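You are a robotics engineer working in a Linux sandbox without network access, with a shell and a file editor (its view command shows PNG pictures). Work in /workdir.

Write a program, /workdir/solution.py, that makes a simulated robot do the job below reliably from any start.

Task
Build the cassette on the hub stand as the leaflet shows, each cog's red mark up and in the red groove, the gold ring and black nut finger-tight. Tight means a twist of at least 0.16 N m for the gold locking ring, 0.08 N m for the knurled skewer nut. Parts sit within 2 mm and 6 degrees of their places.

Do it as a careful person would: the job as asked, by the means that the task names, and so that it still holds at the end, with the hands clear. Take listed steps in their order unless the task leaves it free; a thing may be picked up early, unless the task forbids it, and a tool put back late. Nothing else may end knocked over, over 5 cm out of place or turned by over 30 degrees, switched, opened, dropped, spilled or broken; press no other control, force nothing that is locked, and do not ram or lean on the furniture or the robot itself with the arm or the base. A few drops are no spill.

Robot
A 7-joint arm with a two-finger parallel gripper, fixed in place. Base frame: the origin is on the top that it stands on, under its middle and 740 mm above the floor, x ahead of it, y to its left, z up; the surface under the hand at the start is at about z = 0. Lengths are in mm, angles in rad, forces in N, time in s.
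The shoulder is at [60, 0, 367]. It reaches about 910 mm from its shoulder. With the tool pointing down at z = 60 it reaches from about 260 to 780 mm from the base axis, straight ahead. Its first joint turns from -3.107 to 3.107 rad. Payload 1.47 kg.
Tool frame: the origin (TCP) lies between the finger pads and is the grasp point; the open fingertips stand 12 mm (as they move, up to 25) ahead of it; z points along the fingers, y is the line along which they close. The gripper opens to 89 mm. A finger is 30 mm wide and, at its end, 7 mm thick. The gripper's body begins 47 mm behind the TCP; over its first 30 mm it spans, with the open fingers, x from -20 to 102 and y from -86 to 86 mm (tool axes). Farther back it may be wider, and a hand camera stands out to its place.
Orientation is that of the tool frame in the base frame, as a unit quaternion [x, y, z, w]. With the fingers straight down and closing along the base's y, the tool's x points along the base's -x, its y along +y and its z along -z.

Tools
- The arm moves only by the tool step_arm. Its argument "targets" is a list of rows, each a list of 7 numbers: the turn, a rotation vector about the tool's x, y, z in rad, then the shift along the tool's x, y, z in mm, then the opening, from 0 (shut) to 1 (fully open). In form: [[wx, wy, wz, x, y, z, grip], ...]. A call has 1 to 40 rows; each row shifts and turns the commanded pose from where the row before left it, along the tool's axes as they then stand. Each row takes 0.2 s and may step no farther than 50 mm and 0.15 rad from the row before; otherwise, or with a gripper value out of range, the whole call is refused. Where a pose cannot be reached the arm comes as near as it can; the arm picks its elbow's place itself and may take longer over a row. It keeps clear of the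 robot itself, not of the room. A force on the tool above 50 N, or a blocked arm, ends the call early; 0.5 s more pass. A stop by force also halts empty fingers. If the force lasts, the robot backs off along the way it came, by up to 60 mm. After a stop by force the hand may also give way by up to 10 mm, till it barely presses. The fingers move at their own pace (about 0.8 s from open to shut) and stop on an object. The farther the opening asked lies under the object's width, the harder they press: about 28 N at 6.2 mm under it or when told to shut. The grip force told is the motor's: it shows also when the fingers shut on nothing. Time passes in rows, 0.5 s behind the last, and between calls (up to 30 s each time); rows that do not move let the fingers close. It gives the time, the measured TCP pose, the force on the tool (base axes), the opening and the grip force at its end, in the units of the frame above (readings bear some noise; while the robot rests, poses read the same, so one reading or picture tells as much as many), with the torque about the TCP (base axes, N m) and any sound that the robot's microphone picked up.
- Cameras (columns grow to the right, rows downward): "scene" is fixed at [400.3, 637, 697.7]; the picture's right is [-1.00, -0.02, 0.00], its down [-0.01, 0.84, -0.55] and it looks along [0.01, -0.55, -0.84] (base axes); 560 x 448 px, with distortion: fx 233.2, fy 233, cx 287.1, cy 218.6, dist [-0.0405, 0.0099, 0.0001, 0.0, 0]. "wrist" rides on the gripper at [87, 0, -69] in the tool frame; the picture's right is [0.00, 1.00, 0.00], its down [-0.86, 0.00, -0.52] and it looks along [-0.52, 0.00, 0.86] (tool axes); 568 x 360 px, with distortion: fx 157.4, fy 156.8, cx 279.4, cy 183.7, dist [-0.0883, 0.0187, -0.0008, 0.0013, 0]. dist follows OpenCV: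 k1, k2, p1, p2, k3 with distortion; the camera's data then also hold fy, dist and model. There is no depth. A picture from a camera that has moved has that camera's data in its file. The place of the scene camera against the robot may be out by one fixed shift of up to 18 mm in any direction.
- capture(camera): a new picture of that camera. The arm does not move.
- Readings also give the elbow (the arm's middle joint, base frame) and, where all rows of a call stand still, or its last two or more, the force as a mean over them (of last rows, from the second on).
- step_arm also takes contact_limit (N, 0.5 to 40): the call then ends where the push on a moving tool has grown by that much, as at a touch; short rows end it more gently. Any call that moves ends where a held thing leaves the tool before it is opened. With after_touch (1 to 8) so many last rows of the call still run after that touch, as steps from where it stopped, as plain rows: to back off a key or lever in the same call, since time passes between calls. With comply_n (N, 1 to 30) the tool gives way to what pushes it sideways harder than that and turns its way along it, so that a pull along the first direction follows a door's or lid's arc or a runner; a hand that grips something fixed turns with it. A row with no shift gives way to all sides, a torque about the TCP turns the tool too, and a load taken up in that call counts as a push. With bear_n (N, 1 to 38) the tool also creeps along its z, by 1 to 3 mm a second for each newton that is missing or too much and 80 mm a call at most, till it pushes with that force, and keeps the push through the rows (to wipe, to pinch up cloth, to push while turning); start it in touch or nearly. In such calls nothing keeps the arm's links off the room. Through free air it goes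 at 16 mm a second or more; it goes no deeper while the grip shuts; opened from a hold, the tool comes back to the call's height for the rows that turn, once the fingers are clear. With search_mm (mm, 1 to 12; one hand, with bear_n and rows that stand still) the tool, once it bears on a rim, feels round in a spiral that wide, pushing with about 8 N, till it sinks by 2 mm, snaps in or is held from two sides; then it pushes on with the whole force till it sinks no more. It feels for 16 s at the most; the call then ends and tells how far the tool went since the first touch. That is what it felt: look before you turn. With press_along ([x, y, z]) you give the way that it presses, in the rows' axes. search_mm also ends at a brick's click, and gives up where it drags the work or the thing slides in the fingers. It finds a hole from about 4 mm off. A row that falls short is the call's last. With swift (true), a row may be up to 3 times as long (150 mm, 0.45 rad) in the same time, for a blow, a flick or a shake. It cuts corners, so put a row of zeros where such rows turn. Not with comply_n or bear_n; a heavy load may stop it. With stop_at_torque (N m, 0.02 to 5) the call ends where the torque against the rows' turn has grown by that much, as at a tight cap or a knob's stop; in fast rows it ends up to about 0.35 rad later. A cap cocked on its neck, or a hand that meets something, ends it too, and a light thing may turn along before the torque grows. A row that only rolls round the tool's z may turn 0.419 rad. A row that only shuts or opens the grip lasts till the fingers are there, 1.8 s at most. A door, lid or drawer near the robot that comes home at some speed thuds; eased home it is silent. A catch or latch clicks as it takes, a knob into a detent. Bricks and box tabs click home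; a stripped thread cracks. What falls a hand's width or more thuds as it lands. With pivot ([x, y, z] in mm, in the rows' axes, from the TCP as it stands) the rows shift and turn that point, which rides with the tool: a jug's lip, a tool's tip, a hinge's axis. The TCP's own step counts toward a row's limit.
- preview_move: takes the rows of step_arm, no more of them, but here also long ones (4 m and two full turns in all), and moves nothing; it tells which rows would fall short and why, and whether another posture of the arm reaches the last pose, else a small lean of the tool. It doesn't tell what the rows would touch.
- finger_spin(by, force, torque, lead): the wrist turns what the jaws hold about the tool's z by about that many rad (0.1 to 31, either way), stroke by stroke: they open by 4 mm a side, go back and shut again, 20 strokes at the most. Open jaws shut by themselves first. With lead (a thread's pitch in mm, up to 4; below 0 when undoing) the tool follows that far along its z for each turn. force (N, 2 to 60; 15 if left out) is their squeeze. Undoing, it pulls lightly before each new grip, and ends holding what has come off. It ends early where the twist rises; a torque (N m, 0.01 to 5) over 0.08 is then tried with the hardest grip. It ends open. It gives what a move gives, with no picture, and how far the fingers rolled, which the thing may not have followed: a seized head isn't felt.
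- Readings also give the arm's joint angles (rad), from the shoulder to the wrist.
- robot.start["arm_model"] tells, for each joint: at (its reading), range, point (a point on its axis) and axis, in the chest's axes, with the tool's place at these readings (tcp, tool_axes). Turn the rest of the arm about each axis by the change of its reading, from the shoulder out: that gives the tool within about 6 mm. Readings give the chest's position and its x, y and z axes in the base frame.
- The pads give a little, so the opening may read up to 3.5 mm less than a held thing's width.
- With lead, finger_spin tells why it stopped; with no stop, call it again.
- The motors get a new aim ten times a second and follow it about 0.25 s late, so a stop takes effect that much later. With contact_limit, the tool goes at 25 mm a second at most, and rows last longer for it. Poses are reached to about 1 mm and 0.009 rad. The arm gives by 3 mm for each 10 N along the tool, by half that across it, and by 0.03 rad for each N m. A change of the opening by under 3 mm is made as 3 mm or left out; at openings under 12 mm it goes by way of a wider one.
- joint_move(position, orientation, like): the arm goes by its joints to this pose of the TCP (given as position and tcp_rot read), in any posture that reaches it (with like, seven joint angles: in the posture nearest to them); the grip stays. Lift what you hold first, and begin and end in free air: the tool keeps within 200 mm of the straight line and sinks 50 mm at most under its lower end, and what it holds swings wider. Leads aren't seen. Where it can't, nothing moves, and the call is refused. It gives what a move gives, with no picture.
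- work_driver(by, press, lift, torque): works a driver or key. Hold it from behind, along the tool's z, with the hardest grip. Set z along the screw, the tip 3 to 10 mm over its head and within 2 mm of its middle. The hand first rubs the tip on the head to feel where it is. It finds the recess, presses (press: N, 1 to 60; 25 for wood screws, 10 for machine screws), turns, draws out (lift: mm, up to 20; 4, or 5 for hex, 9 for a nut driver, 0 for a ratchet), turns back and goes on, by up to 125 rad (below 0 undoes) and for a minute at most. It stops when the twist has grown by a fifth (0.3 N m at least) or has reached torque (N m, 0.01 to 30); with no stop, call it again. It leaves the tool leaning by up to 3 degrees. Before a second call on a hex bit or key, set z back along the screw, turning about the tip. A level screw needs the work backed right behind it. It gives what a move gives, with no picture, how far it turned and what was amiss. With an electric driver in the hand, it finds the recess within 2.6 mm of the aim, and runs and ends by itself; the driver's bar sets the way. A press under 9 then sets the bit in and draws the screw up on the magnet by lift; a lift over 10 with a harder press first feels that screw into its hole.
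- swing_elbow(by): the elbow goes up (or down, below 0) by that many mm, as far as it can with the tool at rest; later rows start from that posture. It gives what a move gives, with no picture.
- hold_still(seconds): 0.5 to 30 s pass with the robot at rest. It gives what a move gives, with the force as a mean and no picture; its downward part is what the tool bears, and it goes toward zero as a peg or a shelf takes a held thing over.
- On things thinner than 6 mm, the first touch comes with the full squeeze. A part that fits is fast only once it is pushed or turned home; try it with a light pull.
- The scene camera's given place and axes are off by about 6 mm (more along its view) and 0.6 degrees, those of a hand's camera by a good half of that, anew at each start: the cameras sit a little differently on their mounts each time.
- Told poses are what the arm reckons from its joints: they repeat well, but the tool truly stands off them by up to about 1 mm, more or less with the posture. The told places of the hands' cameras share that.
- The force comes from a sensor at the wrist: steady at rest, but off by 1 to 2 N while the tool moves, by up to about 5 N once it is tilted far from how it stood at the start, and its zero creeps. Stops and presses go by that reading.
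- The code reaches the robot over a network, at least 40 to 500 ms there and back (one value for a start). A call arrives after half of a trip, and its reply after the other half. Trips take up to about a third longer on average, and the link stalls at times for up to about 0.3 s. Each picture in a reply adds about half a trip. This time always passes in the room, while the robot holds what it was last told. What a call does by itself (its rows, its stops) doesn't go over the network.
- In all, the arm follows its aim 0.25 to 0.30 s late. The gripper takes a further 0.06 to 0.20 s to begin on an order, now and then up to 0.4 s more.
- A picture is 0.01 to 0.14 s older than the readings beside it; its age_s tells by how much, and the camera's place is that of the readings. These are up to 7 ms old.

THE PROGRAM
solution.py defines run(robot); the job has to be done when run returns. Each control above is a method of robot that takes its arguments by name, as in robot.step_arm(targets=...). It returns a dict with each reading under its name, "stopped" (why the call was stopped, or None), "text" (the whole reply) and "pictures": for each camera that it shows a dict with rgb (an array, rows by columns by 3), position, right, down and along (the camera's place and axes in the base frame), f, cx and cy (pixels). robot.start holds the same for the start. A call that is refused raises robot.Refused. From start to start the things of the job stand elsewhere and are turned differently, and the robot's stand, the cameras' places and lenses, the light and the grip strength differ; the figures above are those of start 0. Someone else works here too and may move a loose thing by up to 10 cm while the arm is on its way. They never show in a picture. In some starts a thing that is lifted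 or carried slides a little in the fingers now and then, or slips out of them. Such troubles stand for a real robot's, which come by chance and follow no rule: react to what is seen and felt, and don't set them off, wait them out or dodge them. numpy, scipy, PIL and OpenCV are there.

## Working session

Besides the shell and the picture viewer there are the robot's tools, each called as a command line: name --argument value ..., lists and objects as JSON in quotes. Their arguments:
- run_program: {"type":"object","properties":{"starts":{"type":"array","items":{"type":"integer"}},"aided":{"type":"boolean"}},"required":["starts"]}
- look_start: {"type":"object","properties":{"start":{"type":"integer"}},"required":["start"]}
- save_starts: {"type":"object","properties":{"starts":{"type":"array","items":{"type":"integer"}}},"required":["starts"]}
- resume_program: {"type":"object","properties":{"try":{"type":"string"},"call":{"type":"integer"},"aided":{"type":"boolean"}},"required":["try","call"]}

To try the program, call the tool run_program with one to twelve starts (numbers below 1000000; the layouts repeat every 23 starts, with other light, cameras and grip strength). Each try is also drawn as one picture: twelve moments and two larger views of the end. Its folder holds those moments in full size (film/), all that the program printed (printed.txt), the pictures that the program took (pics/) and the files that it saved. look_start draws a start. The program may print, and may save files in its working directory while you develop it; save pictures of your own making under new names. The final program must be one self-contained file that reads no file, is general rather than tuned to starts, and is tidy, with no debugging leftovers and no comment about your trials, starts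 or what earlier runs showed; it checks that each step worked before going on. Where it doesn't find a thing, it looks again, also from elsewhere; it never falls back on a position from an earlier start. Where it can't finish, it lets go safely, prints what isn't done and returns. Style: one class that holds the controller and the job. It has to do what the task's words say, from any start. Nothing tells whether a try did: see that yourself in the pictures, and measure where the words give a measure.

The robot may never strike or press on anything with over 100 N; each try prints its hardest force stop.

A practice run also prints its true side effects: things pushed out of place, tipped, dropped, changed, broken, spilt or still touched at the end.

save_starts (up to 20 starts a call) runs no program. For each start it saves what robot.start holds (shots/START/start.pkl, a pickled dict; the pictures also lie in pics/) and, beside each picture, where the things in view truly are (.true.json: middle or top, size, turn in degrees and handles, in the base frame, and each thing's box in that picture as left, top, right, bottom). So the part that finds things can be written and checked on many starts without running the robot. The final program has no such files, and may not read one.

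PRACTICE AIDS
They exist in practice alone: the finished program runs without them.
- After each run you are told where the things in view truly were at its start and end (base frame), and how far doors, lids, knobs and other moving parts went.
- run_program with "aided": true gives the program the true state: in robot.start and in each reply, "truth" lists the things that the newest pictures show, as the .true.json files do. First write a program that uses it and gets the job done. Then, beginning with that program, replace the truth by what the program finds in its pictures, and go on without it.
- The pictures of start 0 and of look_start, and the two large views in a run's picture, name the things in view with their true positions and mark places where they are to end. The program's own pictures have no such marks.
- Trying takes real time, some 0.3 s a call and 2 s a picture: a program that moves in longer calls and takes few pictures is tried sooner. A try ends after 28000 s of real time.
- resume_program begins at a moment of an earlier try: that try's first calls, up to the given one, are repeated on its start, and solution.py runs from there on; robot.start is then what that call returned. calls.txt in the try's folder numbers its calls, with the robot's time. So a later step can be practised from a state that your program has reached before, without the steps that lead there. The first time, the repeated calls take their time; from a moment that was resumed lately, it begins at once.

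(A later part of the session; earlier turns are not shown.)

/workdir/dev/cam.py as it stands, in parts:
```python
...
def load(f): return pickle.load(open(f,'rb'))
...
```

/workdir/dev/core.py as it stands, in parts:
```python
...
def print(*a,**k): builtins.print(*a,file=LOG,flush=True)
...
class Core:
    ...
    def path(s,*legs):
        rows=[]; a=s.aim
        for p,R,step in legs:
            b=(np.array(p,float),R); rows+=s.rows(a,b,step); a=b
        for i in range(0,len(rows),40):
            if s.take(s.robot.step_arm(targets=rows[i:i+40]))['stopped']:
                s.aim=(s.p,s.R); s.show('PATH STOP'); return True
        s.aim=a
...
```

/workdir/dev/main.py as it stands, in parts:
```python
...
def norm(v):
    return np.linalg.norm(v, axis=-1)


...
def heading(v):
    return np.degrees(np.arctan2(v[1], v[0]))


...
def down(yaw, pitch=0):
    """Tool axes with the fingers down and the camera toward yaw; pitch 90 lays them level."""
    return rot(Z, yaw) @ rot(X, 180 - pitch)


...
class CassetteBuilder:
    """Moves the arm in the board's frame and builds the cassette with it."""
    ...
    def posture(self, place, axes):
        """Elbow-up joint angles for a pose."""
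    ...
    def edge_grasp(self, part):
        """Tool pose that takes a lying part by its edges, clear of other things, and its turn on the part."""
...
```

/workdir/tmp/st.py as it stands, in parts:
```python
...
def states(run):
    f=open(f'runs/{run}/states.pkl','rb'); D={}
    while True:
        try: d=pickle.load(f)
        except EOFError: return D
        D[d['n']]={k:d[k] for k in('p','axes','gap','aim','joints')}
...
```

```bash
cd /workdir && sed -n 860,1200p dev/main.py
```

```text
            if not self.feel(place + 6 * way + Z, axes, 1.5, 2.5):
                raise RuntimeError("it is not on the skewer")
        self.glide((place, axes, 2))

    def mount(self, part):
        """Bring a part onto the hub; take it anew when it slips out or sits badly in the fingers."""
        for _ in range(6):
            try:
                if self.holding() and self.way_back:
                    self.put_back(part)
                self.withdraw()
                self.track()
                if part.lost:
                    self.find(part)
                (self.fetch_racked if part.racked else self.fetch_lying)(part)
                getattr(self, "mount_" + part.kind)(part)
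                if self.holding():
                    return
            except RuntimeError as trouble:
                print(f"Trouble with {part.name}: {trouble}")
            self.aim = (self.p, self.axes)
            self.grip(self.opening)
            part.lost = True
        raise RuntimeError(f"{part.name} could not be fitted")

    def let_go(self, part):
        self.way_back = []
        if part.racked:
            self.opening = 8
            place, axes = self.aim
            self.glide(*[(place + 4 * Z, axes, 4)] * 3)
        else:
            self.grip(min(self.gap + 8, FULL_OPENING))

    def press_home(self, part):
        """Press a cog down with the fingertips; give how far above its place it stays."""
        if part.racked:
            self.withdraw()
            self.jump(at_height(HUB, CLEAR), down(0))
        else:
            self.glide((self.aim[0] + 14 * Z, self.aim[1], 14))
        self.grip(40)
        top, tips = part.under + STACK_PITCH, fingertip(self.opening)
        self.arrive((at_height(HUB, max(top, RIM - 1) + 9 + tips), down(0), 20))
        for limit in (3, 6, 10):
            self.feel(at_height(HUB, top - 6 + tips), down(0), 1, limit)
            if self.p[2] - tips < top + 2:
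                break
        return self.p[2] - tips - top

    def lift_off(self, part):
        """Take the cog that the fingertips touch by its edges and lift it off the splines."""
        top = self.p[2] - fingertip(self.gap)
        part.middle, part.racked, part.lean = at_height(HUB, top - part.foot), False, 0
        part.depth = fingertip(part.width) - part.middle[2] + max(top - 8, part.under + 4)
        place, axes, _ = self.edge_grasp(part)
        self.glide((self.p + 8 * Z, self.aim[1], 8))
        self.grip(min(part.width + 11, FULL_OPENING))
        self.arrive((place + 15 * Z, axes, 8))
        self.take(part, place, axes, part.width, 3)
        self.hold(part.middle, part.axes)
        self.way_back = []
        self.rise(RIM + part.foot + 8)

    def seat(self, part):
        """Press a cog home; one that stays hanging on the hub is set on anew."""
        for retries in (2, 1, 0):
            part.axes = rot(Z, heading(self.axes @ self.held_axes[:, 0]))
            excess = self.press_home(part)
            if abs(excess) < 2:
                self.floor = self.p[2]
                return
            if excess < 0 or not retries:
                raise RuntimeError("the stack has not the right height")
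            self.lift_off(part)
            self.mount_cog(part)
            self.let_go(part)

    def roll(self, turn, pitch=0.0):
        """Rows that roll the tool by this many rad and advance it along a thread."""
        count = max(1, int(np.ceil(abs(turn) / 0.41)))
        feed = pitch * turn / (2 * np.pi)
        place, axes = self.aim
        self.aim = (place + feed * axes[:, 2], axes @ rot(Z, np.degrees(turn)))
        return [self.row(Z * turn / count, Z * feed / count)] * count

    def stroke(self, part, torque):
        """Grip the part and turn it as far as the wrist goes; tell whether it took more than this torque."""
        slack = self.twist
        self.grip(part.width - 7)
        loose, firm = 9, 0
        while self.holding() and self.joints[6] < WRIST_END - 0.3:
            if loose > 5:
                self.send(self.roll(WRIST_END - self.joints[6], THREAD_PITCH), stop_at_torque=torque)
                loose, firm = 0, 0
            elif self.send(self.roll(0.12, THREAD_PITCH) + [self.row()]):
                break
            share = (self.twist - slack) / torque
            loose, firm = loose + (share < 0.7), firm + (share > 1.1)
            if share > 1.55 or firm > 2:
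                return True
        return False

    def screw(self, part, torque, height, lowest):
        """Run the part between the open fingers down its thread until it is tight in two grips."""
        self.arrive((at_height(HUB, height), down(0), 5))
        back, was_tight = -np.pi / 2, False
        for _ in range(18):
            self.opening = part.width + 10
            self.send([self.row()] + self.roll(back))
            self.settle(at_height(HUB, max(height, lowest)), down(heading(self.axes[:, 0])))
            start = self.joints[6]
            tight = self.stroke(part, torque)
            if tight and was_tight:
                return
            if not self.holding():
                height, lowest = height - 0.5, lowest - 0.5
            height -= THREAD_PITCH * (self.joints[6] - start) / (2 * np.pi)
            back, was_tight = max(-WRIST_END - self.joints[6], -2 if tight else -6), tight
        raise RuntimeError(f"{part.name} does not get tight")

    def finish(self, part):
        """Let a mounted part go, seat or tighten it, and bring the hand clear."""
        self.let_go(part)
        if part.kind == "cog" and part.teeth <= 18:
            self.seat(part)
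        elif part.kind == "ring":
            self.screw(part, RING_TORQUE, self.floor + 3, self.floor + 1.1)
            self.let_go(part)
        elif part.kind == "nut":
            self.screw(part, NUT_TORQUE, 209, 204)
            self.let_go(part)

    # ------------------------------------------------------------ loose parts

    @staticmethod
    def spot_nut(views):
        """Places of small dark things that stand on wood, the likeliest first."""
        places = bench_places(2, 10)
        total, count = 0, 0.3
        for view in views:
            red, blue = (blur(channel(view, k), 0.8) for k in (0, 2))
            around, warmth = (np.sort([sample(image, view, places + ray * 22) for ray in spokes(12)], 0)
                              for image in (red, red - blue))
            within = np.max([sample(red, view, places + ray * 5) for ray in spokes(6)], 0)
            seen = in_sight(view, places)
            wood = warmth[3] > np.median(warmth[6][seen & (ground(places) > 0)]) - 0.12
            for z, radius in ((20, 45), (50, 40), (85, 40), (SEAT + 4, 76), (170, 30)):
                crossing = places + (view.at - places) * (z - 20) / (view.at[2] - 20)
                seen &= norm((crossing - HUB)[..., :2]) > radius
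            total, count = total + (around[2] - within) * seen * wood, count + seen
        return best_places(places, total / count * (box_distance(FIXTURES[2:], places).min(0) > 4), 0.15, 21)

    @staticmethod
    def measure_nut(view, middle):
        """Middle of the nut's outline near this place, and whether that is a black blob on wood."""
        wood = blur(3.5 * channel(view, 0) - 2.5 * channel(view, 2), 0.8)
        sight = (view.at - middle) / norm(view.at - middle)
        rays = Rotation.align_vectors([sight], [Z])[0].apply(spokes(48))
        tries = at_height(middle, BOARD_TOP + 10) + grid(24, 1)
        contrast = (np.sort(sample(wood, view, tries + rays * 15))[:, 12]
                    - np.sort(sample(wood, view, tries + rays * 7))[:, 40])
        middle, reach = tries[contrast.argmax(), 0], np.arange(5, 19, 0.1)
        for _ in range(3):
            profile = sample(wood, view, middle + rays[:, None] * reach[:, None])
            radius = reach[gaussian_filter1d(profile, 6, axis=1, order=1, mode="nearest").argmax(1)]
            fit = least_squares(lambda shift: spokes(48)[:24, :2] @ shift - (radius[:24] - radius[24:]) / 2,
                                [0, 0], loss="soft_l1", f_scale=0.2)
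            middle = middle + fit.x @ rays[[0, 12]]
        sight = (middle - view.at) / (middle - view.at)[2]
        for z in (STAND_TOP, BOARD_TOP, 0):
            middle = middle + sight * (z + 10 - middle[2])
            if ground(middle - 5 * sight, 4.5) >= z:
                break
        room = box_distance(HOLDERS, middle).min()
        plain = room > 15 and abs(box_distance(FIXTURES[0], middle)[0]) > 12
        return middle, room > 4 and contrast.max() > (0.15 if plain else 0.55) and 9 < np.median(radius) < 13

    @staticmethod
    def outline(part, views, poses):
        """How well the hole, rim and teeth of a part show at poses (x, y, z, tilt about x, about y).

        Gives the scores, the axes of the poses and, as complex numbers, the phases of the teeth.
        """
        axes = Rotation.from_euler("XY", poses[:, 3:], degrees=True).as_matrix()
        middles, radius, hole = poses[:, None, :3], part.width / 2, 12.2 if part.kind == "ring" else 17.3
        rays = spokes(4 * part.teeth or 24) @ axes.transpose(0, 2, 1)
        few = rays[:, ::rays.shape[1] // 24]
        score, phase = 0, np.zeros(len(poses))
        for view in views:
            image = tint(view)
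            through, inner, outer, beyond = (sample(image, view, middles + few * r) for r in (
                hole - 1.7, hole + 1.6, radius - (6.5 if part.teeth else 1.5), radius + 1.7))
            seen = in_sight(view, middles + few * radius)
            steps = np.tanh(np.abs([through - inner, outer - beyond, outer - np.roll(outer, 1, 1)]) / 0.3)
            score = score + ((steps[0] + steps[1] - steps[2]) * seen).mean(1)
            if part.teeth:
                flanks = (middles + rays * (radius - 3)).reshape(len(poses), part.teeth, 4, 3)
                shades = (sample(image, view, flanks) * in_sight(view, flanks[:, :, :1])).mean(1)
                ripple = shades[:, :2] - shades[:, 2:]
                score = score + 2 * np.tanh(norm(ripple) / 0.3)
                phase = phase + (ripple * ((outer - beyond) * seen).mean(1, keepdims=True).conj()).real @ [1, 1j]
        return score / len(views), axes, phase

    def spot_round(self, part, views):
        """Places where a spacer, a cog or the ring may lie, the likeliest first."""
        places = bench_places(3, part.foot + 4)
        score = self.outline(part, views, np.pad(places.reshape(-1, 3), ((0, 0), (0, 2))))[0]
        for other in self.left:
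            if other is not part and not other.racked:
                score *= norm(places - other.middle).ravel() > 18
        return best_places(places, score.reshape(places.shape[:2]), 0.5, 15)

    def fit_pose(self, part, views, guess, spread):
        """Score, middle and axes of the best pose near a guess; on a cog the x axis runs through a tooth."""
        random, guess, spread = np.random.default_rng(0), vec(*guess), vec(*spread)
        poses = guess + random.uniform(-1, 1, (15000, 5)) * spread
        scale = vec(1, 1, 1, 115 / part.width, 115 / part.width)
        for size in np.geomspace(4, 0.15, 14):
            poses = np.clip(poses, guess - 1.5 * spread, guess + 1.5 * spread)
            slope = np.sqrt(1 - np.prod(np.cos(np.radians(poses[:, 3:])), 1) ** 2)
            poses[:, 2] = np.maximum(poses[:, 2], ground(poses, -10) - 1)
            raised = poses + np.outer(slope * part.width / 2, [0, 0, 1, 0, 0])
            score, axes, phase = self.outline(part, views, raised)
            order = np.argsort(-score)[:int(10 + 40 * size)]
            poses = np.r_[poses[order], poses[random.choice(order, 1200)] + random.normal(0, size * scale, (1200, 5))]
        best = order[0]
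        return score[best], raised[best, :3], axes[best] @ rot(Z, np.angle(phase[best], True) / max(part.teeth, 1))

    @staticmethod
    def orient_cog(part, views, middle, axes):
        """Axes of a cog by its red mark, else those nearest to how it stood, and whether it lies on that mark."""
        choices = np.array([axes @ rot(X, flip) @ rot(Z, (tooth + 0.5) * 360 / part.teeth)
                            for flip in (0, 180) for tooth in range(part.teeth)])
        marks, shown = middle - 20.5 * choices[:, :, 1], 0
        for view in views:
            red = sample(blur(channel(view, 0) - channel(view, 1), 0.8), view, marks)
            facing = choices[:, :, 2] @ (view.at - middle) > 0.3 * norm(view.at - middle)
            shown = shown + np.maximum(red - np.median(red) - 0.07, 0) * facing * in_sight(view, marks)
        axes = choices[(shown + 0.01 * (choices * part.home_axes).sum((1, 2))).argmax()]
        if not shown.any() and abs(axes[2, 2]) > 0.8:
            return axes @ rot(X, 180 * (axes[2, 2] < 0)), True
        return axes, False

    def locate(self, part, near):
        """Look at a ring-shaped part from three sides and note its pose; tell whether it is there."""
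        views, in_rack = [], part.teeth > 14 and abs(near[0] - part.home[0]) < 30
        for yaw in (-80, 0, 80):
            y, z = (20, 125) if near[1] < 140 else (min(near[1], 250) + min(yaw, 0), 215)
            self.glide((self.inward(vec(max(near[0], -200), y, 0), z), down(yaw), 45))
            self.grip(FULL_OPENING)
            views.append(self.look())
        self.glide((self.inward(self.p, CLEAR), down(0), 45))
        if in_rack:
            score, middle, axes = self.fit_pose(part, views, (near[0], near[1] + 20, 20, 75, 0), (25, 65, 10, 85, 8))
            # Upright in its slot, a cog is seen nearly edge on and shows less well.
            shown, *pose = self.fit_pose(part, views, (*part.home[:2], BOARD_TOP, 90, 0), (5, 1.5, 0.7, 1.3, 0))
            if 1.5 * shown > score:
                score, middle, axes = 1.5 * shown, *pose
        else:
            score, middle, axes = self.fit_pose(part, views, (*near, 0, 0), (12, 12, 12, 25, 25))
        slope = norm(axes[:2, 2])
        if score < (1.35 if part.teeth and slope < 0.6 else 0.95) or any(
                other is not part and norm((other.middle - middle)[:2]) < 6 for other in self.left):
            return False
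        part.axes, part.inverted = self.orient_cog(part, views, middle, axes) if part.teeth else (axes, False)
        part.racked = part.teeth > 14 and slope > 0.6
        on_peg = not part.racked and norm(middle - part.home) < 4
        if slope < 0.11 or on_peg:
            part.axes, slope = Rotation.align_vectors([Z], [part.axes[:, 2]])[0].as_matrix() @ part.axes, 0
        resting = ground(middle) + (1 if part.inverted else part.foot) + slope * part.width / 2
        if part.racked:
            part.middle = middle
        elif part.width > 80:
            raise RuntimeError("it lies flat and is too wide for the fingers")
        elif on_peg:
            part.middle = part.home
        else:
            part.middle, part.lean = at_height(middle, resting if middle[2] < resting + 4 else middle[2]), 0
        return True

    def locate_nut(self, part, near):
        """Look at the nut closely and note its place; tell whether it is there."""
        part.middle = near
        place, axes, _ = self.edge_grasp(part)
        self.opening = part.width + 11
        self.reach_over(part, place + 48 * Z, axes)
        part.middle, sound = self.measure_nut(self.look(), near)
        self.withdraw()
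        return sound

    def find(self, part):
        """Look for a part whose place is not known."""
        self.jump(LOOKOUT, down(-90))
        if part.racked and self.locate(part, part.home):
            return
        views = []
        x, y = VIEWPOINTS[part.misses % len(VIEWPOINTS)]
        for side in (1, -1):
            self.glide((self.inward(vec(side * x, y, 0), 260), down(-90), 45))
            views.append(self.look())
        if part.kind == "nut":
            found = any(self.locate_nut(part, near) for near in self.spot_nut(views)[:4])
        else:
            found = any(self.locate(part, near) for near in self.spot_round(part, views)[:3])
        if not found:
            part.misses += 1
            raise RuntimeError("it is not in sight")

    # -------------------------------------------------------------------- job

    def stand_down(self):
        """Set down what the fingers hold, or else just let it go, and bring the hand clear."""
        self.aim = (self.p, self.axes)
        with suppress(RuntimeError, self.robot.Refused):
            if self.holding() and self.way_back:
                self.put_back(self.left[0])
        with suppress(RuntimeError, self.robot.Refused):
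            if self.holding():
                self.grip(min(self.gap + 8, FULL_OPENING))
            self.withdraw()

    def build(self):
        try:
            self.survey()
            while self.left:
                self.mount(self.left[0])
                self.finish(self.left[0])
                self.left.pop(0)
        except (RuntimeError, self.robot.Refused) as trouble:
            print(f"Stopped: {trouble}. Not done:", ", ".join(part.name for part in self.left))
        self.stand_down()


def run(robot):
    CassetteBuilder(robot).build()
```

```bash
cd /workdir && cat dev/e13.py; cat dev/wrap.py; ls runs | tail -10; ls runs/063_start179
```

```text
class Dropped(Exception): pass
NAMES={32:'thirty two',28:'twenty eight',24:'twenty four',21:'twenty one',18:'eighteen',16:'sixteen',14:'fourteen',12:'twelve'}
class Exp(Dev):
    drop=None
    def show(s,part,cam='wrist'):
        s.picture(cam)
        for t,c in s.things(NAMES[part.teeth]): log('   SHOW',t['name'][:9],fm(c),'yaw',round(wrap(t['yaw']-s.fit[8])),'tilt',t['tilt'],t['foot_top_z'],'mine',fm(s.part()+HUB))
    def carry(s,*legs):
        if s.drop is None: return super().carry(*legs)
        p,a=s.aim
        if s.drop[0]=='away':
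            s.glide(*legs[:2],(vec(p[0]*.8,80,250),down(0),50),(vec(s.drop[1],-230,200),down(0),50)); s.grip(60); raise Dropped
        dx,dy,tilt,spin=s.drop[1:]
        s.glide((p+40*Z,a,20),(p+vec(dx,dy,25),rot(Z,spin)@rot(X,tilt)@a,20)); s.grip(40)
        s.glide((s.p+vec(0,-25,60),s.axes,20)); raise Dropped
    def lose(s,part,how):
        s.drop=how; s.tag=part.name; log('== lose',part.name,how)
        try: s.fetch_racked(part)
        except Dropped: pass
        except RuntimeError as e: log('ERR',e); s.aim=(s.p,s.axes)
        s.drop=None; s.way_back=[]; s.withdraw(); s.jump(LOOKOUT,down(0)); part.lost=True
    def move_cog(s,part,*a):
        s.show(part); super().move_cog(part,*a); s.show(part); log('Q',fm(s.joints,2))
def run(robot):
    s=Exp(robot); rng=np.random.default_rng(int(abs(robot.start['position'][0])*100)%9973); s.survey(); K=s.left
    s.withdraw(); s.track()
    C={p.teeth:p for p in K}
    s.left=[q for q in K if q is not K[4]]
    s.drop=('away',0)
    try: s.fetch_lying(K[4])
    except (Dropped,RuntimeError): pass
    s.drop=None; s.way_back=[]; s.jump(LOOKOUT,down(0))
    for t in (18,16,rng.choice([14,12])):
        part=C[t]
        if t>14: s.lose(part,('fall',rng.uniform(-8,8),rng.uniform(-42,-25),25,rng.uniform(-15,15))); s.show(part,'scene'); s.show(part)
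        else: part.inverted=True
        try:
            s.mount(part); s.let_go(part); s.glide((s.p+40*Z,s.axes,20)); log('RES ok',t)
        except RuntimeError as e: log('RES FAIL',t,e); s.stand_down(); return
        s.left=[q for q in s.left if q is not part]; s.withdraw(); s.jump(LOOKOUT,down(0))
    s.jump(vec(0,-100,400),down(-90)@rot(Y,60))


import pickle, sys, traceback, copy
np.set_printoptions(suppress=True,linewidth=200)
LOG=open('log.txt','w'); STATES=open('states.pkl','wb'); _print=print
def log(*a): _print(*a,file=LOG,flush=True)
def print(*a): log('PRINT',*a)
def fm(v,n=1): return '('+' '.join(f'{x:.{n}f}' for x in v)+')'
SKIP=('time','position','tcp_rot','force','wrist_torque','finger_gap','grasp_force','joint angles','elbow','chest position','chest axes','mean force',"joints allow a turn about the tool's z of")
HOMES=[p.home for p in kit()]+[vec(-95,70,25)]
class Dev(CassetteBuilder):
    n=0; truth=None; tag=''
    def restore(s,run,n):
        f=open(f'/workdir/runs/{run}/states.pkl','rb')
        while True:
            try: d=pickle.load(f)
            except EOFError: break
            if d['n']>n: break
            s.__dict__.update(d)
        CassetteBuilder.read(s,s.reply); return s
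    def read(s,o):
        new=o is not getattr(s,'reply',None); super().read(o)
        if not new: return
        s.n+=1
        pickle.dump({k:v for k,v in s.__dict__.items() if k not in('robot','reply','truth','send')},STATES); STATES.flush()
        st=[f.name for f in traceback.extract_stack()[:-1] if f.name not in('send','follow','glide','arrive')]
        near=norm(s.part()[:2])<26 and s.holding() and 'screw' not in st
        log(s.n,f"{o['time']:.0f}s",'/'.join(st[-2:]) if st[-1] in('feel','grip','jump','search') else st[-1],('H' if near else 'P')+fm(s.part() if near else s.p),'e'+fm(s.p-s.aim[0]) if norm(s.p-s.aim[0])<9 and not o['stopped'] else '','F'+fm(s.force),f'T{s.twist:.2f} q7 {s.joints[6]:.1f}' if 'screw' in st else '','g',o['finger_gap'],'STOP' if o['stopped'] else '',*[l.replace('the commanded pose is now the measured one','=M')[:150] for l in o['text'].split('\n') if l.split(':')[0] not in SKIP and 'as much as was asked' not in l])
    def picture(s,camera='wrist'):
        o=s.robot.capture(camera=camera); s.n+=1; s.truth=o.get('truth'); r=o['pictures'][camera]
        pickle.dump(dict(raw=r,camera=camera,fit=s.fit,p=s.p,R=s.axes,truth=s.truth,gap=s.gap,tag=s.tag,by=traceback.extract_stack()[-3].name),open(f'p{s.n:03d}.pkl','wb')); return r
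    def things(s,name):
        return [(t,(np.array(t['centre'])-s.origin)@s.board) for t in s.truth or [] if name in t['name']]
    def tru(s,zmin=110,cam='wrist',name=''):
        if 'truth' not in s.robot.start: return
        s.picture(cam)
        for t,c in s.things(name):
            if c[2]>zmin: log('   TRUE',t['name'].replace(' tooth cog',''),fm(c-HUB),'yaw',round(wrap(t['yaw']-s.fit[8]),1),'tilt',t['tilt'],t['foot_top_z'],'mine',fm(s.part()),*['hub'+fm((c-HUB)[:2]) for t,c in s.things('hub stand')])
    def survey(s):
        super().survey(); log('fit',fm(s.fit,3))
    def feel_centre(s,z,play):
        s.tru(s.part()[2]-9); o=super().feel_centre(z,play); log('OFFSET',fm(o[:2])); return o
    def feel_depth(s,part):
        h=s.held_at; super().feel_depth(part); log('DEPTH',round((s.held_at-h)[2],1))
    def mount(s,part):
        log('==',part.name); s.tag=part.name; super().mount(part)
    def finish(s,part):
        super().finish(part)
        if part.kind in('ring','nut'): s.tru(160)
    def find(s,part):
        super().find(part); log('FOUND',fm(part.middle),'n',fm(part.axes[:,2],2),'mark',fm(-part.axes[:,1],2),[t['name'][:9]+fm(c)+f" yaw {wrap(t['yaw']-s.fit[8]):.0f} tilt {t['tilt']}" for t,c in s.things('') if norm(c-part.middle)<15])
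def run(robot): Dev(robot).build()
def _bm(s,a,b):
    m=CassetteBuilder.board_move(a,b); log('MOVE',fm(m,2)); return m
Dev.board_move=_bm
def _fp(s,*a):
    r=CassetteBuilder.fit_pose(s,*a); log('FIT',round(r[0],2),fm(r[1]),fm(r[2][:,2],2)); return r
Dev.fit_pose=_fp
062_start179
062_start182
062_start184
062_start186
063_start176
063_start177
063_start179
063_start182
063_start184
063_start186
calls.txt
film
film.png
log.txt
p003.pkl
p005.pkl
p007.pkl
p009.pkl
p011.pkl
p015.pkl
p031.pkl
p032.pkl
p036.pkl
p041.pkl
p044.pkl
p047.pkl
p058.pkl
p063.pkl
p069.pkl
p074.pkl
p079.pkl
p083.pkl
p085.pkl
p088.pkl
p091.pkl
p094.pkl
p106.pkl
p128.pkl
p129.pkl
p133.pkl
p138.pkl
p141.pkl
p144.pkl
p156.pkl
p160.pkl
p162.pkl
p165.pkl
p168.pkl
p171.pkl
p183.pkl
p187.pkl
p189.pkl
p192.pkl
p195.pkl
p198.pkl
p210.pkl
p214.pkl
p216.pkl
p219.pkl
p222.pkl
p225.pkl
p237.pkl
p241.pkl
p243.pkl
p246.pkl
p249.pkl
p252.pkl
p263.pkl
p267.pkl
p269.pkl
p272.pkl
p275.pkl
p278.pkl
pics
printed.txt
solution.py
states.pkl
```

```bash
cd /workdir && sed -n '45,215p' runs/063_start179/log.txt | cut -c1-170
```

```text
FIT 0.59 (-207.2 158.3 51.5) (0.00 -1.00 -0.01)
FOUND (-209.2 135.5 22.3) n (0.03 -0.24 0.97) mark (0.00 0.97 0.24) ['eighteen (-209.5 135.1 24.0) yaw 180 tilt 163']
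49 89s reach_over P(-200.2 158.0 270.2) e(-0.3 -0.3 0.2) F(0.1 -0.2 -0.1)  g 88.9 
50 92s reach_over/jump P(-208.8 128.3 269.7)  F(0.0 0.1 -0.2)  g 88.9 
51 101s reach_over/feel P(-208.5 129.0 54.9) e(0.4 0.6 0.2) F(0.1 0.2 -0.1)  g 88.9 
52 102s reach_over P(-208.6 129.1 55.0) e(0.3 0.7 0.3) F(0.1 0.2 -0.2)  g 88.9 
53 104s take/feel P(-209.0 129.2 32.7) e(-0.1 0.9 0.0) F(0.2 0.2 -0.2)  g 88.9 
54 105s take/grip P(-209.2 129.2 32.6) e(-0.3 0.9 -0.1) F(0.1 0.1 -0.2)  g 84.7 
55 106s take/grip P(-209.2 129.2 32.6) e(-0.3 0.9 -0.1) F(0.1 0.1 -0.2)  g 81.9 
56 108s take/grip P(-209.1 129.2 32.6) e(-0.2 0.9 -0.1) F(0.1 0.1 -0.1)  g 78.8 
57 109s take/grip P(-208.3 128.8 33.6) e(0.6 0.4 0.9) F(1.1 -0.2 2.0)  g 76.3 
   SHOW eighteen  (-209.4 136.1 24.0) yaw 180 tilt 162 [12.0, 37.0] mine (-208.7 135.5 22.2)
59 116s carry P(-81.5 -0.3 239.6) e(0.3 0.4 -0.4) F(0.0 0.0 -0.6)  g 76.3 
60 119s move_cog P(-82.0 -0.3 57.8) e(-0.2 0.4 -0.3) F(-0.1 0.0 -0.6)  g 76.3 
61 122s move_cog/feel P(-81.8 -0.6 35.7) e(0.0 0.1 -0.4) F(-0.2 -0.2 -0.6)  g 76.3 
62 123s let_go/grip P(-81.6 -0.9 36.2) e(0.2 -0.2 0.1) F(-0.1 -1.4 0.4)  g 84.0 
   SHOW eighteen  (-78.4 0.9 23.0) yaw 99 tilt 180 [22.0, 24.0] mine (-77.7 -0.2 23.6)
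Q (-0.40 0.60 0.02 2.20 -0.02 0.34 -0.59)
64 126s turn_over P(-78.0 -0.4 69.0) e(0.0 0.5 -0.4) F(0.9 0.8 -0.7)  g 84.0 
65 129s take/feel P(-77.9 -0.4 33.9) e(0.1 0.5 -0.5) F(1.0 0.5 -0.5)  g 84.0 
66 130s take/grip P(-77.9 -0.4 33.9) e(0.1 0.5 -0.5) F(1.0 0.6 -0.5)  g 81.2 
67 132s take/grip P(-77.9 -0.4 33.9) e(0.1 0.5 -0.5) F(1.0 0.6 -0.5)  g 78.0 
68 134s take/grip P(-78.0 -0.5 34.0) e(0.0 0.4 -0.4) F(0.7 0.6 -0.3)  g 76.3 
   SHOW eighteen  (-78.4 -0.1 23.0) yaw 99 tilt 180 [22.0, 24.0] mine (-78.0 -0.0 23.5)
70 140s carry P(-77.9 15.8 130.1) e(0.1 0.3 0.1) F(-0.0 -0.1 -0.5)  g 76.3 
71 143s move_cog P(-77.7 15.3 70.8) e(0.3 -0.3 -0.4) F(0.6 0.2 -1.0)  g 76.3 
72 146s move_cog/feel P(-78.2 14.6 49.1) e(-0.2 -0.9 -0.1) F(0.4 0.5 -1.2)  g 76.3 
73 147s let_go/grip P(-78.3 14.7 48.9) e(-0.3 -0.8 -0.3) F(0.5 0.4 -0.8)  g 84.3 
   SHOW eighteen  (-78.4 -0.1 23.0) yaw 83 tilt 0 [22.0, 24.0] mine (-78.3 25.2 50.2)
Q (-0.70 0.81 0.14 1.80 0.52 1.06 0.56)
PRINT Trouble with the 18-tooth cog: it has to be taken anew
75 148s mount/grip P(-78.3 14.6 48.9) e(-0.0 -0.1 0.0) F(0.5 0.5 -0.6)  g 84.3 
76 150s withdraw P(-79.4 16.0 240.2) e(-1.1 1.3 0.2) F(0.1 0.5 -0.7)  g 84.3 
77 152s track/jump P(0.4 80.5 260.5)  F(-0.1 -0.2 0.1)  g 84.3 
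78 153s track/grip P(0.2 80.2 260.4) e(0.2 0.2 0.4) F(-0.1 -0.2 -0.1)  g 88.9 
MOVE (0.27 0.09 0.03)
80 156s track/jump P(-0.0 79.9 259.9) e(-0.0 -0.1 -0.1) F(0.1 -0.2 0.1)  g 88.9 
81 158s find/jump P(0.5 79.9 259.9) e(0.5 -0.1 -0.1) F(0.1 -0.3 0.0)  g 88.9 
82 160s find P(129.5 90.0 259.9) e(-0.5 -0.0 -0.1) F(-0.2 0.0 0.2)  g 88.9 
84 162s find P(-130.4 89.7 260.2) e(-0.4 -0.3 0.2) F(0.1 -0.3 0.0)  g 88.9 
86 165s locate P(-79.1 20.1 124.5) e(-0.1 0.1 -0.5) F(-0.1 -0.5 0.2)  g 88.9 
87 166s locate/grip P(-78.8 19.9 124.9) e(0.2 -0.1 -0.1) F(-0.1 -0.3 0.2)  g 88.9 
89 169s locate P(-78.6 20.4 124.6) e(0.4 0.4 -0.4) F(0.1 -0.3 0.1)  g 88.9 
90 170s locate/grip P(-78.6 20.3 124.8) e(0.4 0.3 -0.2) F(0.1 -0.3 0.2)  g 88.9 
92 172s locate P(-79.1 19.9 124.9) e(-0.1 -0.1 -0.1) F(-0.0 -0.2 0.2)  g 88.9 
93 173s locate/grip P(-79.2 20.2 124.9) e(-0.2 0.2 -0.1) F(-0.0 -0.3 0.2)  g 88.9 
95 176s locate P(-78.8 19.8 239.9) e(0.4 -0.4 -0.1) F(-0.0 -0.3 0.1)  g 88.9 
FIT 3.55 (-78.2 -0.3 22.9) (-0.02 -0.00 1.00)
FOUND (-78.2 -0.3 22.9) n (0.00 0.00 1.00) mark (0.99 -0.13 -0.00) ['eighteen (-78.4 -0.1 23.0) yaw 83 tilt 0']
96 179s reach_over P(-78.6 20.0 269.7) e(0.6 -0.2 -0.3) F(0.2 -0.1 -0.3)  g 88.9 
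97 181s reach_over/jump P(-78.5 -0.7 269.9)  F(-0.0 -0.1 0.1)  g 88.9 
98 190s reach_over/feel P(-78.2 -0.4 54.6) e(0.0 -0.0 0.0) F(0.4 -0.2 0.3)  g 88.9 
99 191s reach_over P(-78.3 -0.4 54.6) e(-0.1 -0.0 0.0) F(0.3 -0.2 0.2)  g 88.9 
100 193s take/feel P(-77.9 -0.6 32.9) e(0.3 -0.3 0.3) F(0.1 -0.5 0.1)  g 88.9 
101 194s take/grip P(-77.8 -0.6 31.8) e(0.4 -0.3 -0.8) F(0.2 -0.3 0.1)  g 84.7 
102 196s take/grip P(-77.8 -0.6 31.7) e(0.4 -0.3 -0.9) F(0.3 -0.2 0.1)  g 81.9 
103 197s take/grip P(-77.8 -0.4 32.8) e(0.4 -0.1 0.2) F(0.3 -0.3 0.1)  g 78.8 
104 199s take/grip P(-77.7 -0.4 33.1) e(0.5 -0.1 0.5) F(-0.3 -0.1 1.7)  g 76.3 
105 204s carry H(0.2 0.2 218.6) e(0.3 0.2 -0.4) F(0.3 -0.4 -0.7)  g 76.3 
   TRUE eighteen (-0.2 0.2 219.0) yaw -0.0 tilt 1 [217.0, 220.0] mine (0.2 0.2 218.6)
107 205s feel_centre H(-0.2 0.2 180.6) e(-0.1 0.2 -0.4) F(0.1 -0.3 -0.5)  g 76.3 
108 207s feel_centre H(0.1 14.8 180.9)  F(0.1 -1.3 0.0)  g 76.3 STOP
109 210s feel_centre H(-12.4 -7.2 180.6)  F(1.1 -0.1 -0.3)  g 76.3 STOP
110 213s feel_centre H(11.9 -7.0 181.3)  F(-0.5 0.0 -0.1)  g 76.3 STOP
OFFSET (-0.3 0.5)
111 214s feel_depth H(1.0 2.1 171.2) e(-0.2 -0.0 0.2) F(0.3 -0.4 -0.3)  g 76.3 
112 216s feel_depth/feel H(1.8 2.4 163.6)  F(0.4 -0.2 0.8)  g 76.3 STOP
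DEPTH -0.4
113 218s engage H(-1.1 -0.3 167.8) e(-1.0 -0.3 -0.2) F(0.3 -0.4 -0.2)  g 76.3 
114 220s engage/feel H(-0.1 -0.2 159.3) e(-0.1 -0.2 0.3) F(0.7 -0.2 -0.1)  g 76.3 
115 222s sink/feel H(-0.2 0.1 133.0)  F(-0.6 -0.3 1.0)  g 76.3 STOP
116 223s let_go/grip P(-0.2 192.4 142.8) e(0.1 -0.0 0.0) F(0.2 -0.3 0.5)  g 84.3 
117 225s run P(-0.4 192.2 182.8) e(-0.2 -0.2 0.0) F(0.1 -0.3 0.1)  g 84.3 
RES ok 18
118 226s withdraw P(-1.0 191.5 239.7) e(-0.8 -0.9 -0.3) F(0.4 -0.1 0.3)  g 84.0 
119 228s run/jump P(-0.3 79.5 259.5)  F(0.2 -0.5 0.1)  g 84.3 
== lose the 16-tooth cog ('fall', 7.541913999299258, -38.23092585672923, 25, 11.646116622868934)
120 230s reach_over P(192.8 157.6 111.8) e(0.5 -0.4 -0.8) F(0.4 0.1 0.2)  g 19.9 
121 232s take/feel P(192.6 157.7 93.3) e(0.3 -0.3 -0.0) F(0.4 -0.0 0.3)  g 19.9 
122 233s take/grip P(192.8 157.7 93.4) e(0.5 -0.3 0.1) F(0.5 -0.1 0.5)  g 1.8 
123 235s carry P(199.8 120.9 118.8) e(-0.0 1.1 0.5) F(0.8 0.3 -0.8)  g 1.8 
124 236s carry/grip P(199.9 120.5 118.6) e(0.1 0.7 0.3) F(0.6 0.2 -0.4)  g 39.9 
125 238s carry P(199.4 95.4 178.1) e(-0.5 -0.1 -0.5) F(0.5 0.4 -0.6)  g 39.9 
126 239s withdraw P(161.9 95.8 240.4) e(0.6 0.3 0.4) F(0.5 0.4 -0.1)  g 39.9 
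127 241s lose/jump P(-0.4 80.2 259.3)  F(0.4 -0.1 0.1)  g 39.9 
   SHOW sixteen t (210.9 112.8 21.0) yaw -178 tilt 167 [10.0, 32.0] mine (-0.5 80.4 210.3)
   SHOW sixteen t (210.9 112.8 21.0) yaw -178 tilt 167 [10.0, 32.0] mine (-0.5 80.4 210.3)
== the 16-tooth cog
130 243s withdraw P(0.1 80.2 240.5) e(0.1 0.2 0.5) F(0.3 -0.2 0.4)  g 39.9 
131 245s track/jump P(0.1 80.0 259.8)  F(0.2 -0.2 0.2)  g 39.9 
132 247s track/grip P(0.1 80.1 259.8) e(0.1 0.1 -0.2) F(0.2 -0.2 0.3)  g 88.9 
MOVE (0.33 -0.14 0.00)
134 250s track/jump P(-0.1 80.1 260.0) e(-0.1 0.1 0.0) F(0.3 -0.1 0.1)  g 88.9 
135 252s find/jump P(0.3 80.4 259.7) e(0.3 0.4 -0.3) F(0.2 -0.2 0.2)  g 88.9 
136 254s locate P(167.1 78.2 215.7) e(0.1 0.2 0.7) F(0.4 -0.1 0.7)  g 88.9 
137 255s locate/grip P(167.0 78.4 215.5) e(0.1 0.4 0.5) F(0.2 -0.3 0.3)  g 88.9 
139 257s locate P(169.6 158.5 215.1) e(-0.4 0.5 0.1) F(0.1 -0.3 0.4)  g 88.9 
140 258s locate/grip P(169.6 158.2 215.3) e(-0.4 0.2 0.3) F(0.1 -0.3 0.4)  g 88.9 
142 261s locate P(169.7 158.1 215.7) e(-0.3 0.1 0.7) F(0.2 -0.3 0.1)  g 88.9 
143 262s locate/grip P(169.6 158.1 215.5) e(-0.4 0.1 0.5) F(0.2 -0.3 0.2)  g 88.9 
145 265s locate P(167.8 158.4 240.7) e(0.5 0.3 0.7) F(0.1 -0.5 0.4)  g 88.9 
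FIT 2.74 (211.1 113.6 21.1) (0.08 0.22 0.97)
FIT 0.59 (212.3 156.4 47.3) (0.00 -1.00 -0.00)
FOUND (211.1 113.6 21.2) n (0.08 0.22 0.97) mark (0.33 0.91 -0.24) ['sixteen t(210.9 112.8 21.0) yaw -178 tilt 167']
146 273s reach_over P(157.1 158.5 270.5) e(-0.2 0.4 0.5) F(0.3 -0.4 0.1)  g 80.1 
147 275s reach_over/jump P(154.1 118.8 270.3)  F(0.3 -0.4 0.2)  g 80.1 
148 284s reach_over/feel P(211.8 118.5 55.6) e(-1.8 0.3 -1.1) F(0.1 -0.4 0.5)  g 80.1 
149 285s reach_over P(211.9 118.4 56.4) e(-1.7 0.2 -0.3) F(0.1 -0.5 0.6)  g 80.1 
150 286s reach_over P(214.1 117.7 56.7) e(0.4 -0.5 -0.0) F(0.1 -0.3 0.6)  g 80.1 
151 288s take/feel P(214.2 117.8 48.4)  F(-0.1 -0.6 1.1)  g 80.1 STOP
PRINT Trouble with the 16-tooth cog: the fingers met something beside it
152 288s mount/grip P(214.3 117.8 48.4) e(0.1 -0.0 0.0) F(0.0 -0.5 0.9)  g 80.1 
153 291s withdraw P(162.3 118.1 239.7) e(-1.8 0.2 -0.3) F(-0.0 -0.2 0.4)  g 80.1 
154 294s track/jump P(0.1 79.8 260.1)  F(0.2 -0.4 0.1)  g 80.1 
155 295s track/grip P(-0.0 79.8 259.9) e(-0.0 -0.2 -0.1) F(0.3 -0.4 0.3)  g 88.9 
MOVE (0.13 0.01 -0.01)
157 298s track/jump P(0.2 80.6 259.8) e(0.2 0.6 -0.2) F(0.3 -0.3 0.4)  g 88.9 
158 301s find/jump P(0.2 80.2 259.7) e(0.2 0.2 -0.3) F(0.2 -0.4 0.4)  g 88.9 
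159 302s find P(129.2 90.8 259.2) e(-0.8 0.8 -0.8) F(-0.2 -0.7 0.4)  g 88.9 
161 304s find P(-130.3 89.7 260.0) e(-0.3 -0.3 0.0) F(0.4 -0.7 0.3)  g 88.9 
163 309s locate P(170.3 19.8 126.3) e(0.3 -0.2 1.3) F(0.3 -0.4 0.5)  g 88.9 
164 311s locate/grip P(170.2 19.6 125.0) e(0.2 -0.4 0.0) F(-0.0 -0.4 0.4)  g 88.9 
166 314s locate P(169.9 19.3 125.2) e(-0.1 -0.7 0.2) F(-0.0 -0.5 0.2)  g 88.9 
167 315s locate/grip P(169.9 19.5 125.3) e(-0.1 -0.5 0.3) F(0.0 -0.5 0.4)  g 88.9 
169 317s locate P(170.0 19.9 125.2) e(-0.0 -0.1 0.2) F(-0.0 -0.4 0.5)  g 88.9 
170 318s locate/grip P(170.2 19.9 125.0) e(0.2 -0.1 0.0) F(0.0 -0.4 0.4)  g 88.9 
172 321s locate P(145.8 19.6 239.6) e(-0.1 -0.3 -0.4) F(0.1 -0.5 0.2)  g 88.9 
FIT 2.77 (211.1 113.5 20.8) (0.10 0.24 0.97)
FIT 1.02 (212.0 157.9 45.3) (0.00 -1.00 0.03)
FOUND (211.1 113.5 22.0) n (0.10 0.24 0.97) mark (0.33 0.91 -0.26) ['sixteen t(210.9 112.8 21.0) yaw -178 tilt 167']
173 330s reach_over P(135.2 19.2 269.7) e(0.0 -0.8 -0.3) F(0.1 -0.6 0.3)  g 80.1 
174 332s reach_over/jump P(154.6 117.4 270.3)  F(0.3 -0.3 0.5)  g 80.1 
175 341s reach_over/feel P(212.4 117.6 57.0) e(-1.2 -0.2 0.5) F(0.1 -0.5 0.4)  g 80.1 
176 342s reach_over P(212.4 117.6 57.3) e(-1.2 -0.2 0.8) F(0.2 -0.5 0.6)  g 80.1 
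177 343s reach_over P(214.5 117.9 56.4) e(0.9 0.1 -0.1) F(0.2 -0.4 0.5)  g 80.1 
178 344s take/feel P(214.7 117.9 47.8)  F(-0.1 -0.5 1.2)  g 80.1 STOP
PRINT Trouble with the 16-tooth cog: the fingers met something beside it
179 345s mount/grip P(214.8 117.9 47.9) e(0.1 -0.0 0.1) F(-0.0 -0.5 1.1)  g 80.1 
180 348s withdraw P(164.5 118.5 241.0) e(0.3 0.6 1.0) F(0.2 -0.3 0.5)  g 80.1 
181 351s track/jump P(0.3 79.9 260.6)  F(0.2 -0.3 0.3)  g 80.1 
182 352s track/grip P(0.3 80.0 260.3) e(0.3 -0.0 0.3) F(0.1 -0.4 0.4)  g 88.9 
MOVE (0.08 -0.02 0.00)
184 355s track/jump P(0.5 80.2 259.8) e(0.5 0.2 -0.2) F(-0.0 -0.5 0.5)  g 88.9 
185 358s find/jump P(0.2 79.5 259.7) e(0.2 -0.5 -0.3) F(-0.0 -0.3 0.6)  g 88.9 
186 359s find P(130.0 89.6 259.7) e(-0.0 -0.4 -0.3) F(0.4 -0.5 0.5)  g 88.9 
188 361s find P(-130.1 90.2 259.6) e(-0.1 0.2 -0.4) F(0.3 -0.5 0.5)  g 88.9 
190 366s locate P(169.8 19.2 125.9) e(-0.2 -0.8 0.9) F(0.1 -0.4 0.6)  g 88.9 
191 368s locate/grip P(169.8 19.2 124.9) e(-0.2 -0.8 -0.1) F(0.1 -0.4 0.4)  g 88.9 
193 371s locate P(170.0 19.8 124.3) e(-0.0 -0.2 -0.7) F(0.1 -0.5 0.4)  g 88.9 
194 371s locate/grip P(170.2 19.9 124.7) e(0.2 -0.1 -0.3) F(0.0 -0.5 0.3)  g 88.9 
196 374s locate P(169.7 19.5 123.8) e(-0.3 -0.5 -1.2) F(-0.0 -0.2 0.2)  g 88.9 
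197 375s locate/grip P(169.7 19.4 124.4) e(-0.3 -0.6 -0.6) F(0.2 -0.4 0.3)  g 88.9 
199 378s locate P(145.3 19.3 239.3) e(-0.5 -0.1 -0.7) F(0.1 -0.4 0.1)  g 88.9 
FIT 2.76 (211.2 113.7 20.7) (0.11 0.23 0.97)
FIT 0.99 (211.9 157.6 45.9) (0.00 -1.00 0.02)
FOUND (211.2 113.7 21.7) n (0.11 0.23 0.97) mark (0.33 0.91 -0.25) ['sixteen t(210.9 112.8 21.0) yaw -178 tilt 167']
200 386s reach_over P(135.0 19.3 268.6) e(-0.0 -0.2 -1.4) F(0.1 -0.5 0.4)  g 80.1 
201 389s reach_over/jump P(154.1 117.1 270.2)  F(0.1 -0.5 0.3)  g 80.1 
202 398s reach_over/feel P(212.9 118.0 57.0) e(-0.8 0.2 1.0) F(0.1 -0.4 0.4)  g 80.1 
203 399s reach_over P(212.9 118.0 57.4) e(-0.8 0.2 1.4) F(0.1 -0.4 0.5)  g 80.1 
204 400s reach_over P(213.9 118.4 55.1) e(0.2 0.6 -0.9) F(0.1 -0.5 0.4)  g 80.1 
205 402s take/feel P(214.5 118.1 47.1)  F(0.2 -0.5 1.6)  g 80.1 STOP
PRINT Trouble with the 16-tooth cog: the fingers met something beside it
206 402s mount/grip P(214.5 118.1 47.2) e(0.0 0.0 0.1) F(0.1 -0.5 1.2)  g 80.1 
207 405s withdraw P(163.0 119.4 240.1) e(-1.1 1.3 0.1) F(-0.0 -0.4 0.6)  g 80.1 
208 408s track/jump P(0.1 79.3 259.5)  F(-0.0 -0.6 0.4)  g 80.1 
209 409s track/grip P(0.0 79.1 259.5) e(0.0 -0.9 -0.5) F(0.0 -0.6 0.4)  g 88.9 
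MOVE (0.15 0.11 0.03)
211 412s track/jump P(-0.4 79.8 259.7) e(-0.4 -0.2 -0.3) F(0.1 -0.6 0.3)  g 88.9 
212 415s find/jump P(-0.2 79.1 259.6) e(-0.2 -0.9 -0.4) F(0.1 -0.5 0.4)  g 88.9 
213 416s find P(130.0 89.7 259.7) e(-0.0 -0.3 -0.3) F(0.1 -0.5 0.6)  g 88.9 
```

```bash
cd /workdir && cat dev/re.py; cat > tmp/q1.py <<'E'
import pickle,sys,numpy as np
sys.path.insert(0,'/workdir/dev')
import importlib.util
spec=importlib.util.spec_from_file_location('m','/workdir/dev/main.py'); m=importlib.util.module_from_spec(spec); spec.loader.exec_module(m)
f=open('/workdir/runs/063_start179/states.pkl','rb')
np.set_printoptions(precision=2,suppress=True)
while True:
    try: d=pickle.load(f)
    except EOFError: break
    if d['n'] in (151,178):
        print(d['n'],d['p'],m.heading(d['axes'][:,0])); print(d['axes'])
E
sed -i 's#^sys.path.insert.*##' tmp/q1.py; python3 tmp/q1.py; cat runs/063_start179/printed.txt | head -30
```

```text
import json, glob, os
def load_pic(f):
    d=json.load(open(f[:-4]+'.json')); d['rgb']=cv2.imread(f)[...,::-1].copy(); return d
def revive(robot,table):
    """table: list of (run, call, part index); picks by the robot's time"""
    def when(run,call): return float(open(f'/workdir/runs/{run}/calls.txt').read().split('\n')[call-1].split()[1])
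    run,call,index,*more=min(table,key=lambda t:abs(when(t[0],t[1])-robot.start['time']))
    s=Dev(robot); s.n=call
    if s.model is None: s.model=pickle.load(open('/workdir/runs/036_start124/states.pkl','rb'))['model']
    pics=[load_pic(f) for f in sorted(glob.glob(f'/workdir/runs/{run}/pics/*_wrist.png'))[1:7]]
    found=s.spot_board(pics[0],True); s.set_frame(np.r_[np.zeros(6),found[1:]])
    fit,sound=s.adjust(pics[:5]); s.set_frame(fit); log(run,call,'fit',fm(fit,3),sound)
    s.first_view=make_view(pics[5],fit); s.left=s.left[index:]
    s.aim=(LOOKOUT,down(0)); s.opening=FULL_OPENING
    return s
151 [214.2  117.82  48.4 ] 48.0512852464329
[[ 0.67  0.74  0.06]
 [ 0.74 -0.66 -0.07]
 [-0.02  0.09 -1.  ]]
178 [214.7  117.89  47.8 ] 48.13119050462193
[[ 0.67  0.74  0.07]
 [ 0.74 -0.67 -0.05]
 [ 0.01  0.09 -1.  ]]
```

```bash
cd /workdir && cat > tmp/q1.py <<'E'
import pickle,sys,numpy as np
import importlib.util
spec=importlib.util.spec_from_file_location('m','/workdir/dev/main.py'); m=importlib.util.module_from_spec(spec); spec.loader.exec_module(m)
from types import SimpleNamespace
f=open('/workdir/runs/063_start179/states.pkl','rb')
np.set_printoptions(precision=2,suppress=True)
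while True:
    d=pickle.load(f)
    if d['n']==146: break
s=m.CassetteBuilder.__new__(m.CassetteBuilder); s.__dict__.update(d); s.reply={'chest position':[0,0,367.1]}
part=[p for p in s.left if p.teeth==16][0]
print(part.middle,part.axes,part.inverted,part.barred)
res={}
old=s.crowding
def cr(part,place,axes):
    c=old(part,place,axes); y=round(m.heading(axes[:,0])/22.5)*22.5; res[y]=min(res.get(y,999),c); return c
s.crowding=cr
p,a,spin=s.edge_grasp(part); print(p,m.heading(a[:,0]),spin)
for y in sorted(res): print(y,round(res[y],1), s.posture(p+25*m.Z,m.down(y)))
E
python3 tmp/q1.py
```

```text
[211.06 113.63  21.17] [[-0.94 -0.33  0.08]
 [ 0.34 -0.91  0.22]
 [-0.    0.24  0.97]] True []
[213.65 118.23  34.73] 48.01628577963548 -112.5
-180.0 14.5 [-0.05  1.58 -0.03  0.22  0.03  1.33  3.  ]
-157.5 13.5 [-0.05  1.55  0.    0.28 -0.    1.31  2.64]
-135.0 5.4 [-0.05  1.58  0.    0.22 -0.    1.33  2.25]
-112.5 0.0 [-0.05  1.39  0.    0.58 -0.    1.16  1.86]
-90.0 0.0 [-0.05  1.39  0.    0.57 -0.    1.17  1.46]
-67.5 0.0 [-0.05  1.57  0.    0.25 -0.    1.32  1.07]
-45.0 5.5 [-0.05  1.43  0.    0.5  -0.    1.21  0.68]
-22.5 14.5 [-0.05  1.54  0.    0.31 -0.    1.29  0.29]
0.0 14.4 [-0.05  1.39  0.    0.58 -0.    1.17 -0.11]
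22.5 10.3 [-0.05  1.58  0.    0.23 -0.    1.33 -0.5 ]
45.0 5.4 [-0.05  1.39  0.    0.58 -0.    1.17 -0.89]
67.5 0.0 [-0.05  1.39  0.    0.58 -0.    1.17 -1.28]
90.0 0.0 [-0.05  1.54  0.    0.31 -0.    1.29 -1.68]
112.5 0.0 [-0.05  1.54  0.    0.31 -0.    1.29 -2.07]
135.0 4.8 [-0.05  1.54  0.    0.31 -0.    1.29 -2.46]
157.5 11.9 [-0.05  1.39  0.    0.59 -0.    1.16 -2.86]
180.0 14.4 [-0.05  1.58 -0.03  0.22  0.03  1.33  3.  ]
```

```bash
cd /workdir && cat > tmp/q2.py <<'E'
import pickle,sys,glob,numpy as np
from scipy.spatial.transform import Rotation as R
np.set_printoptions(precision=1,suppress=True)
for run in sorted(glob.glob(f'/workdir/runs/{sys.argv[1]}_*')):
    last={}
    print(run)
    for f in sorted(glob.glob(run+'/p*.pkl')):
        d=pickle.load(open(f,'rb'))
        if int(f[-7:-4])<14 or not d['truth']: continue
        fit=d['fit']; B=R.from_euler('z',fit[8],degrees=True).as_matrix()
        for t in d['truth']:
            if 'ring' in t['name'] or 'twelve' in t['name']:
                if 'spacer' in t['name']: continue
                c=(np.array(t['centre'])-[fit[6],fit[7],0])@B
                k=t['name']
                if k in last and np.linalg.norm(c-last[k][1])>1.6: print('  ',k,last[k][0],'->',f[-7:-4],last[k][1],c,d['tag'],d['by'])
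                last[k]=(f[-7:-4],c)
E
python3 tmp/q2.py 063
```

```text
/workdir/runs/063_start176
   gold locking ring 095 -> 102 [-96.1  71.7  25. ] [-96.1  73.6  26. ] the 18-tooth cog move_cog
/workdir/runs/063_start177
   gold locking ring 059 -> 064 [-95.6  69.5  25. ] [-97.3  72.7  26. ] the 18-tooth cog move_cog
/workdir/runs/063_start179
   twelve tooth cog 058 -> 063 [-200.4   80.5   22. ] [-199.7   74.5   23. ] the 18-tooth cog move_cog
   gold locking ring 058 -> 063 [-95.8  69.9  25. ] [-96.7  72.   26. ] the 18-tooth cog move_cog
   gold locking ring 063 -> 069 [-96.7  72.   26. ] [-97.5  75.   25. ] the 18-tooth cog move_cog
   gold locking ring 144 -> 156 [-97.5  75.   25. ] [-97.2  80.   23. ] the 16-tooth cog track
/workdir/runs/063_start182
   twelve tooth cog 015 -> 031 [-199.7   80.    22. ] [-202.2   83.2   22. ] the 18-tooth cog run
   gold locking ring 015 -> 031 [-94.8  69.9  25. ] [-95.7  71.9  25. ] the 18-tooth cog run
   twelve tooth cog 036 -> 041 [-202.2   83.2   22. ] [-201.4   81.1   22. ] the 18-tooth cog locate
   gold locking ring 036 -> 041 [-95.7  71.9  25. ] [-94.8  70.2  25. ] the 18-tooth cog locate
   gold locking ring 058 -> 063 [-94.8  70.2  25. ] [-95.8  72.2  26. ] the 18-tooth cog move_cog
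   gold locking ring 063 -> 069 [-95.8  72.2  26. ] [-96.7  74.2  25. ] the 18-tooth cog move_cog
/workdir/runs/063_start184
   gold locking ring 058 -> 063 [-94.3  69.8  25. ] [-95.1  71.9  26. ] the 18-tooth cog move_cog
   gold locking ring 063 -> 069 [-95.1  71.9  26. ] [-96.  74.  26.] the 18-tooth cog move_cog
   twelve tooth cog 236 -> 241 [-200.6   80.6   22. ] [-77.7   0.7  24. ] the 12-tooth cog move_cog
   twelve tooth cog 245 -> 250 [-77.7   0.7  24. ] [-79.5   6.3  23. ] the 12-tooth cog move_cog
   twelve tooth cog 281 -> 286 [-78.8   7.1  23. ] [-77.7   0.7  24. ] the 12-tooth cog move_cog
   twelve tooth cog 292 -> 297 [-77.    0.1  24. ] [-76.8   7.9  22. ] the 12-tooth cog move_cog
   twelve tooth cog 317 -> 333 [-76.8   7.9  22. ] [-81.    7.6  23. ] the 12-tooth cog track
   twelve tooth cog 348 -> 364 [-81.    7.6  23. ] [-78.3   9.2  23. ] the 12-tooth cog track
   twelve tooth cog 379 -> 391 [-78.3   9.2  23. ] [  1.9 193.  218. ] the 12-tooth cog feel_centre
   twelve tooth cog 391 -> 405 [  1.9 193.  218. ] [  3.  197.3 162. ] the 12-tooth cog track
/workdir/runs/063_start186
   gold locking ring 058 -> 063 [-94.3  69.8  25. ] [-95.5  72.7  26. ] the 18-tooth cog move_cog
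   gold locking ring 063 -> 070 [-95.5  72.7  26. ] [-96.7  75.6  25. ] the 18-tooth cog move_cog
   gold locking ring 196 -> 210 [-96.7  75.6  25. ] [-96.1  80.7  23. ] the 16-tooth cog feel_centre
```

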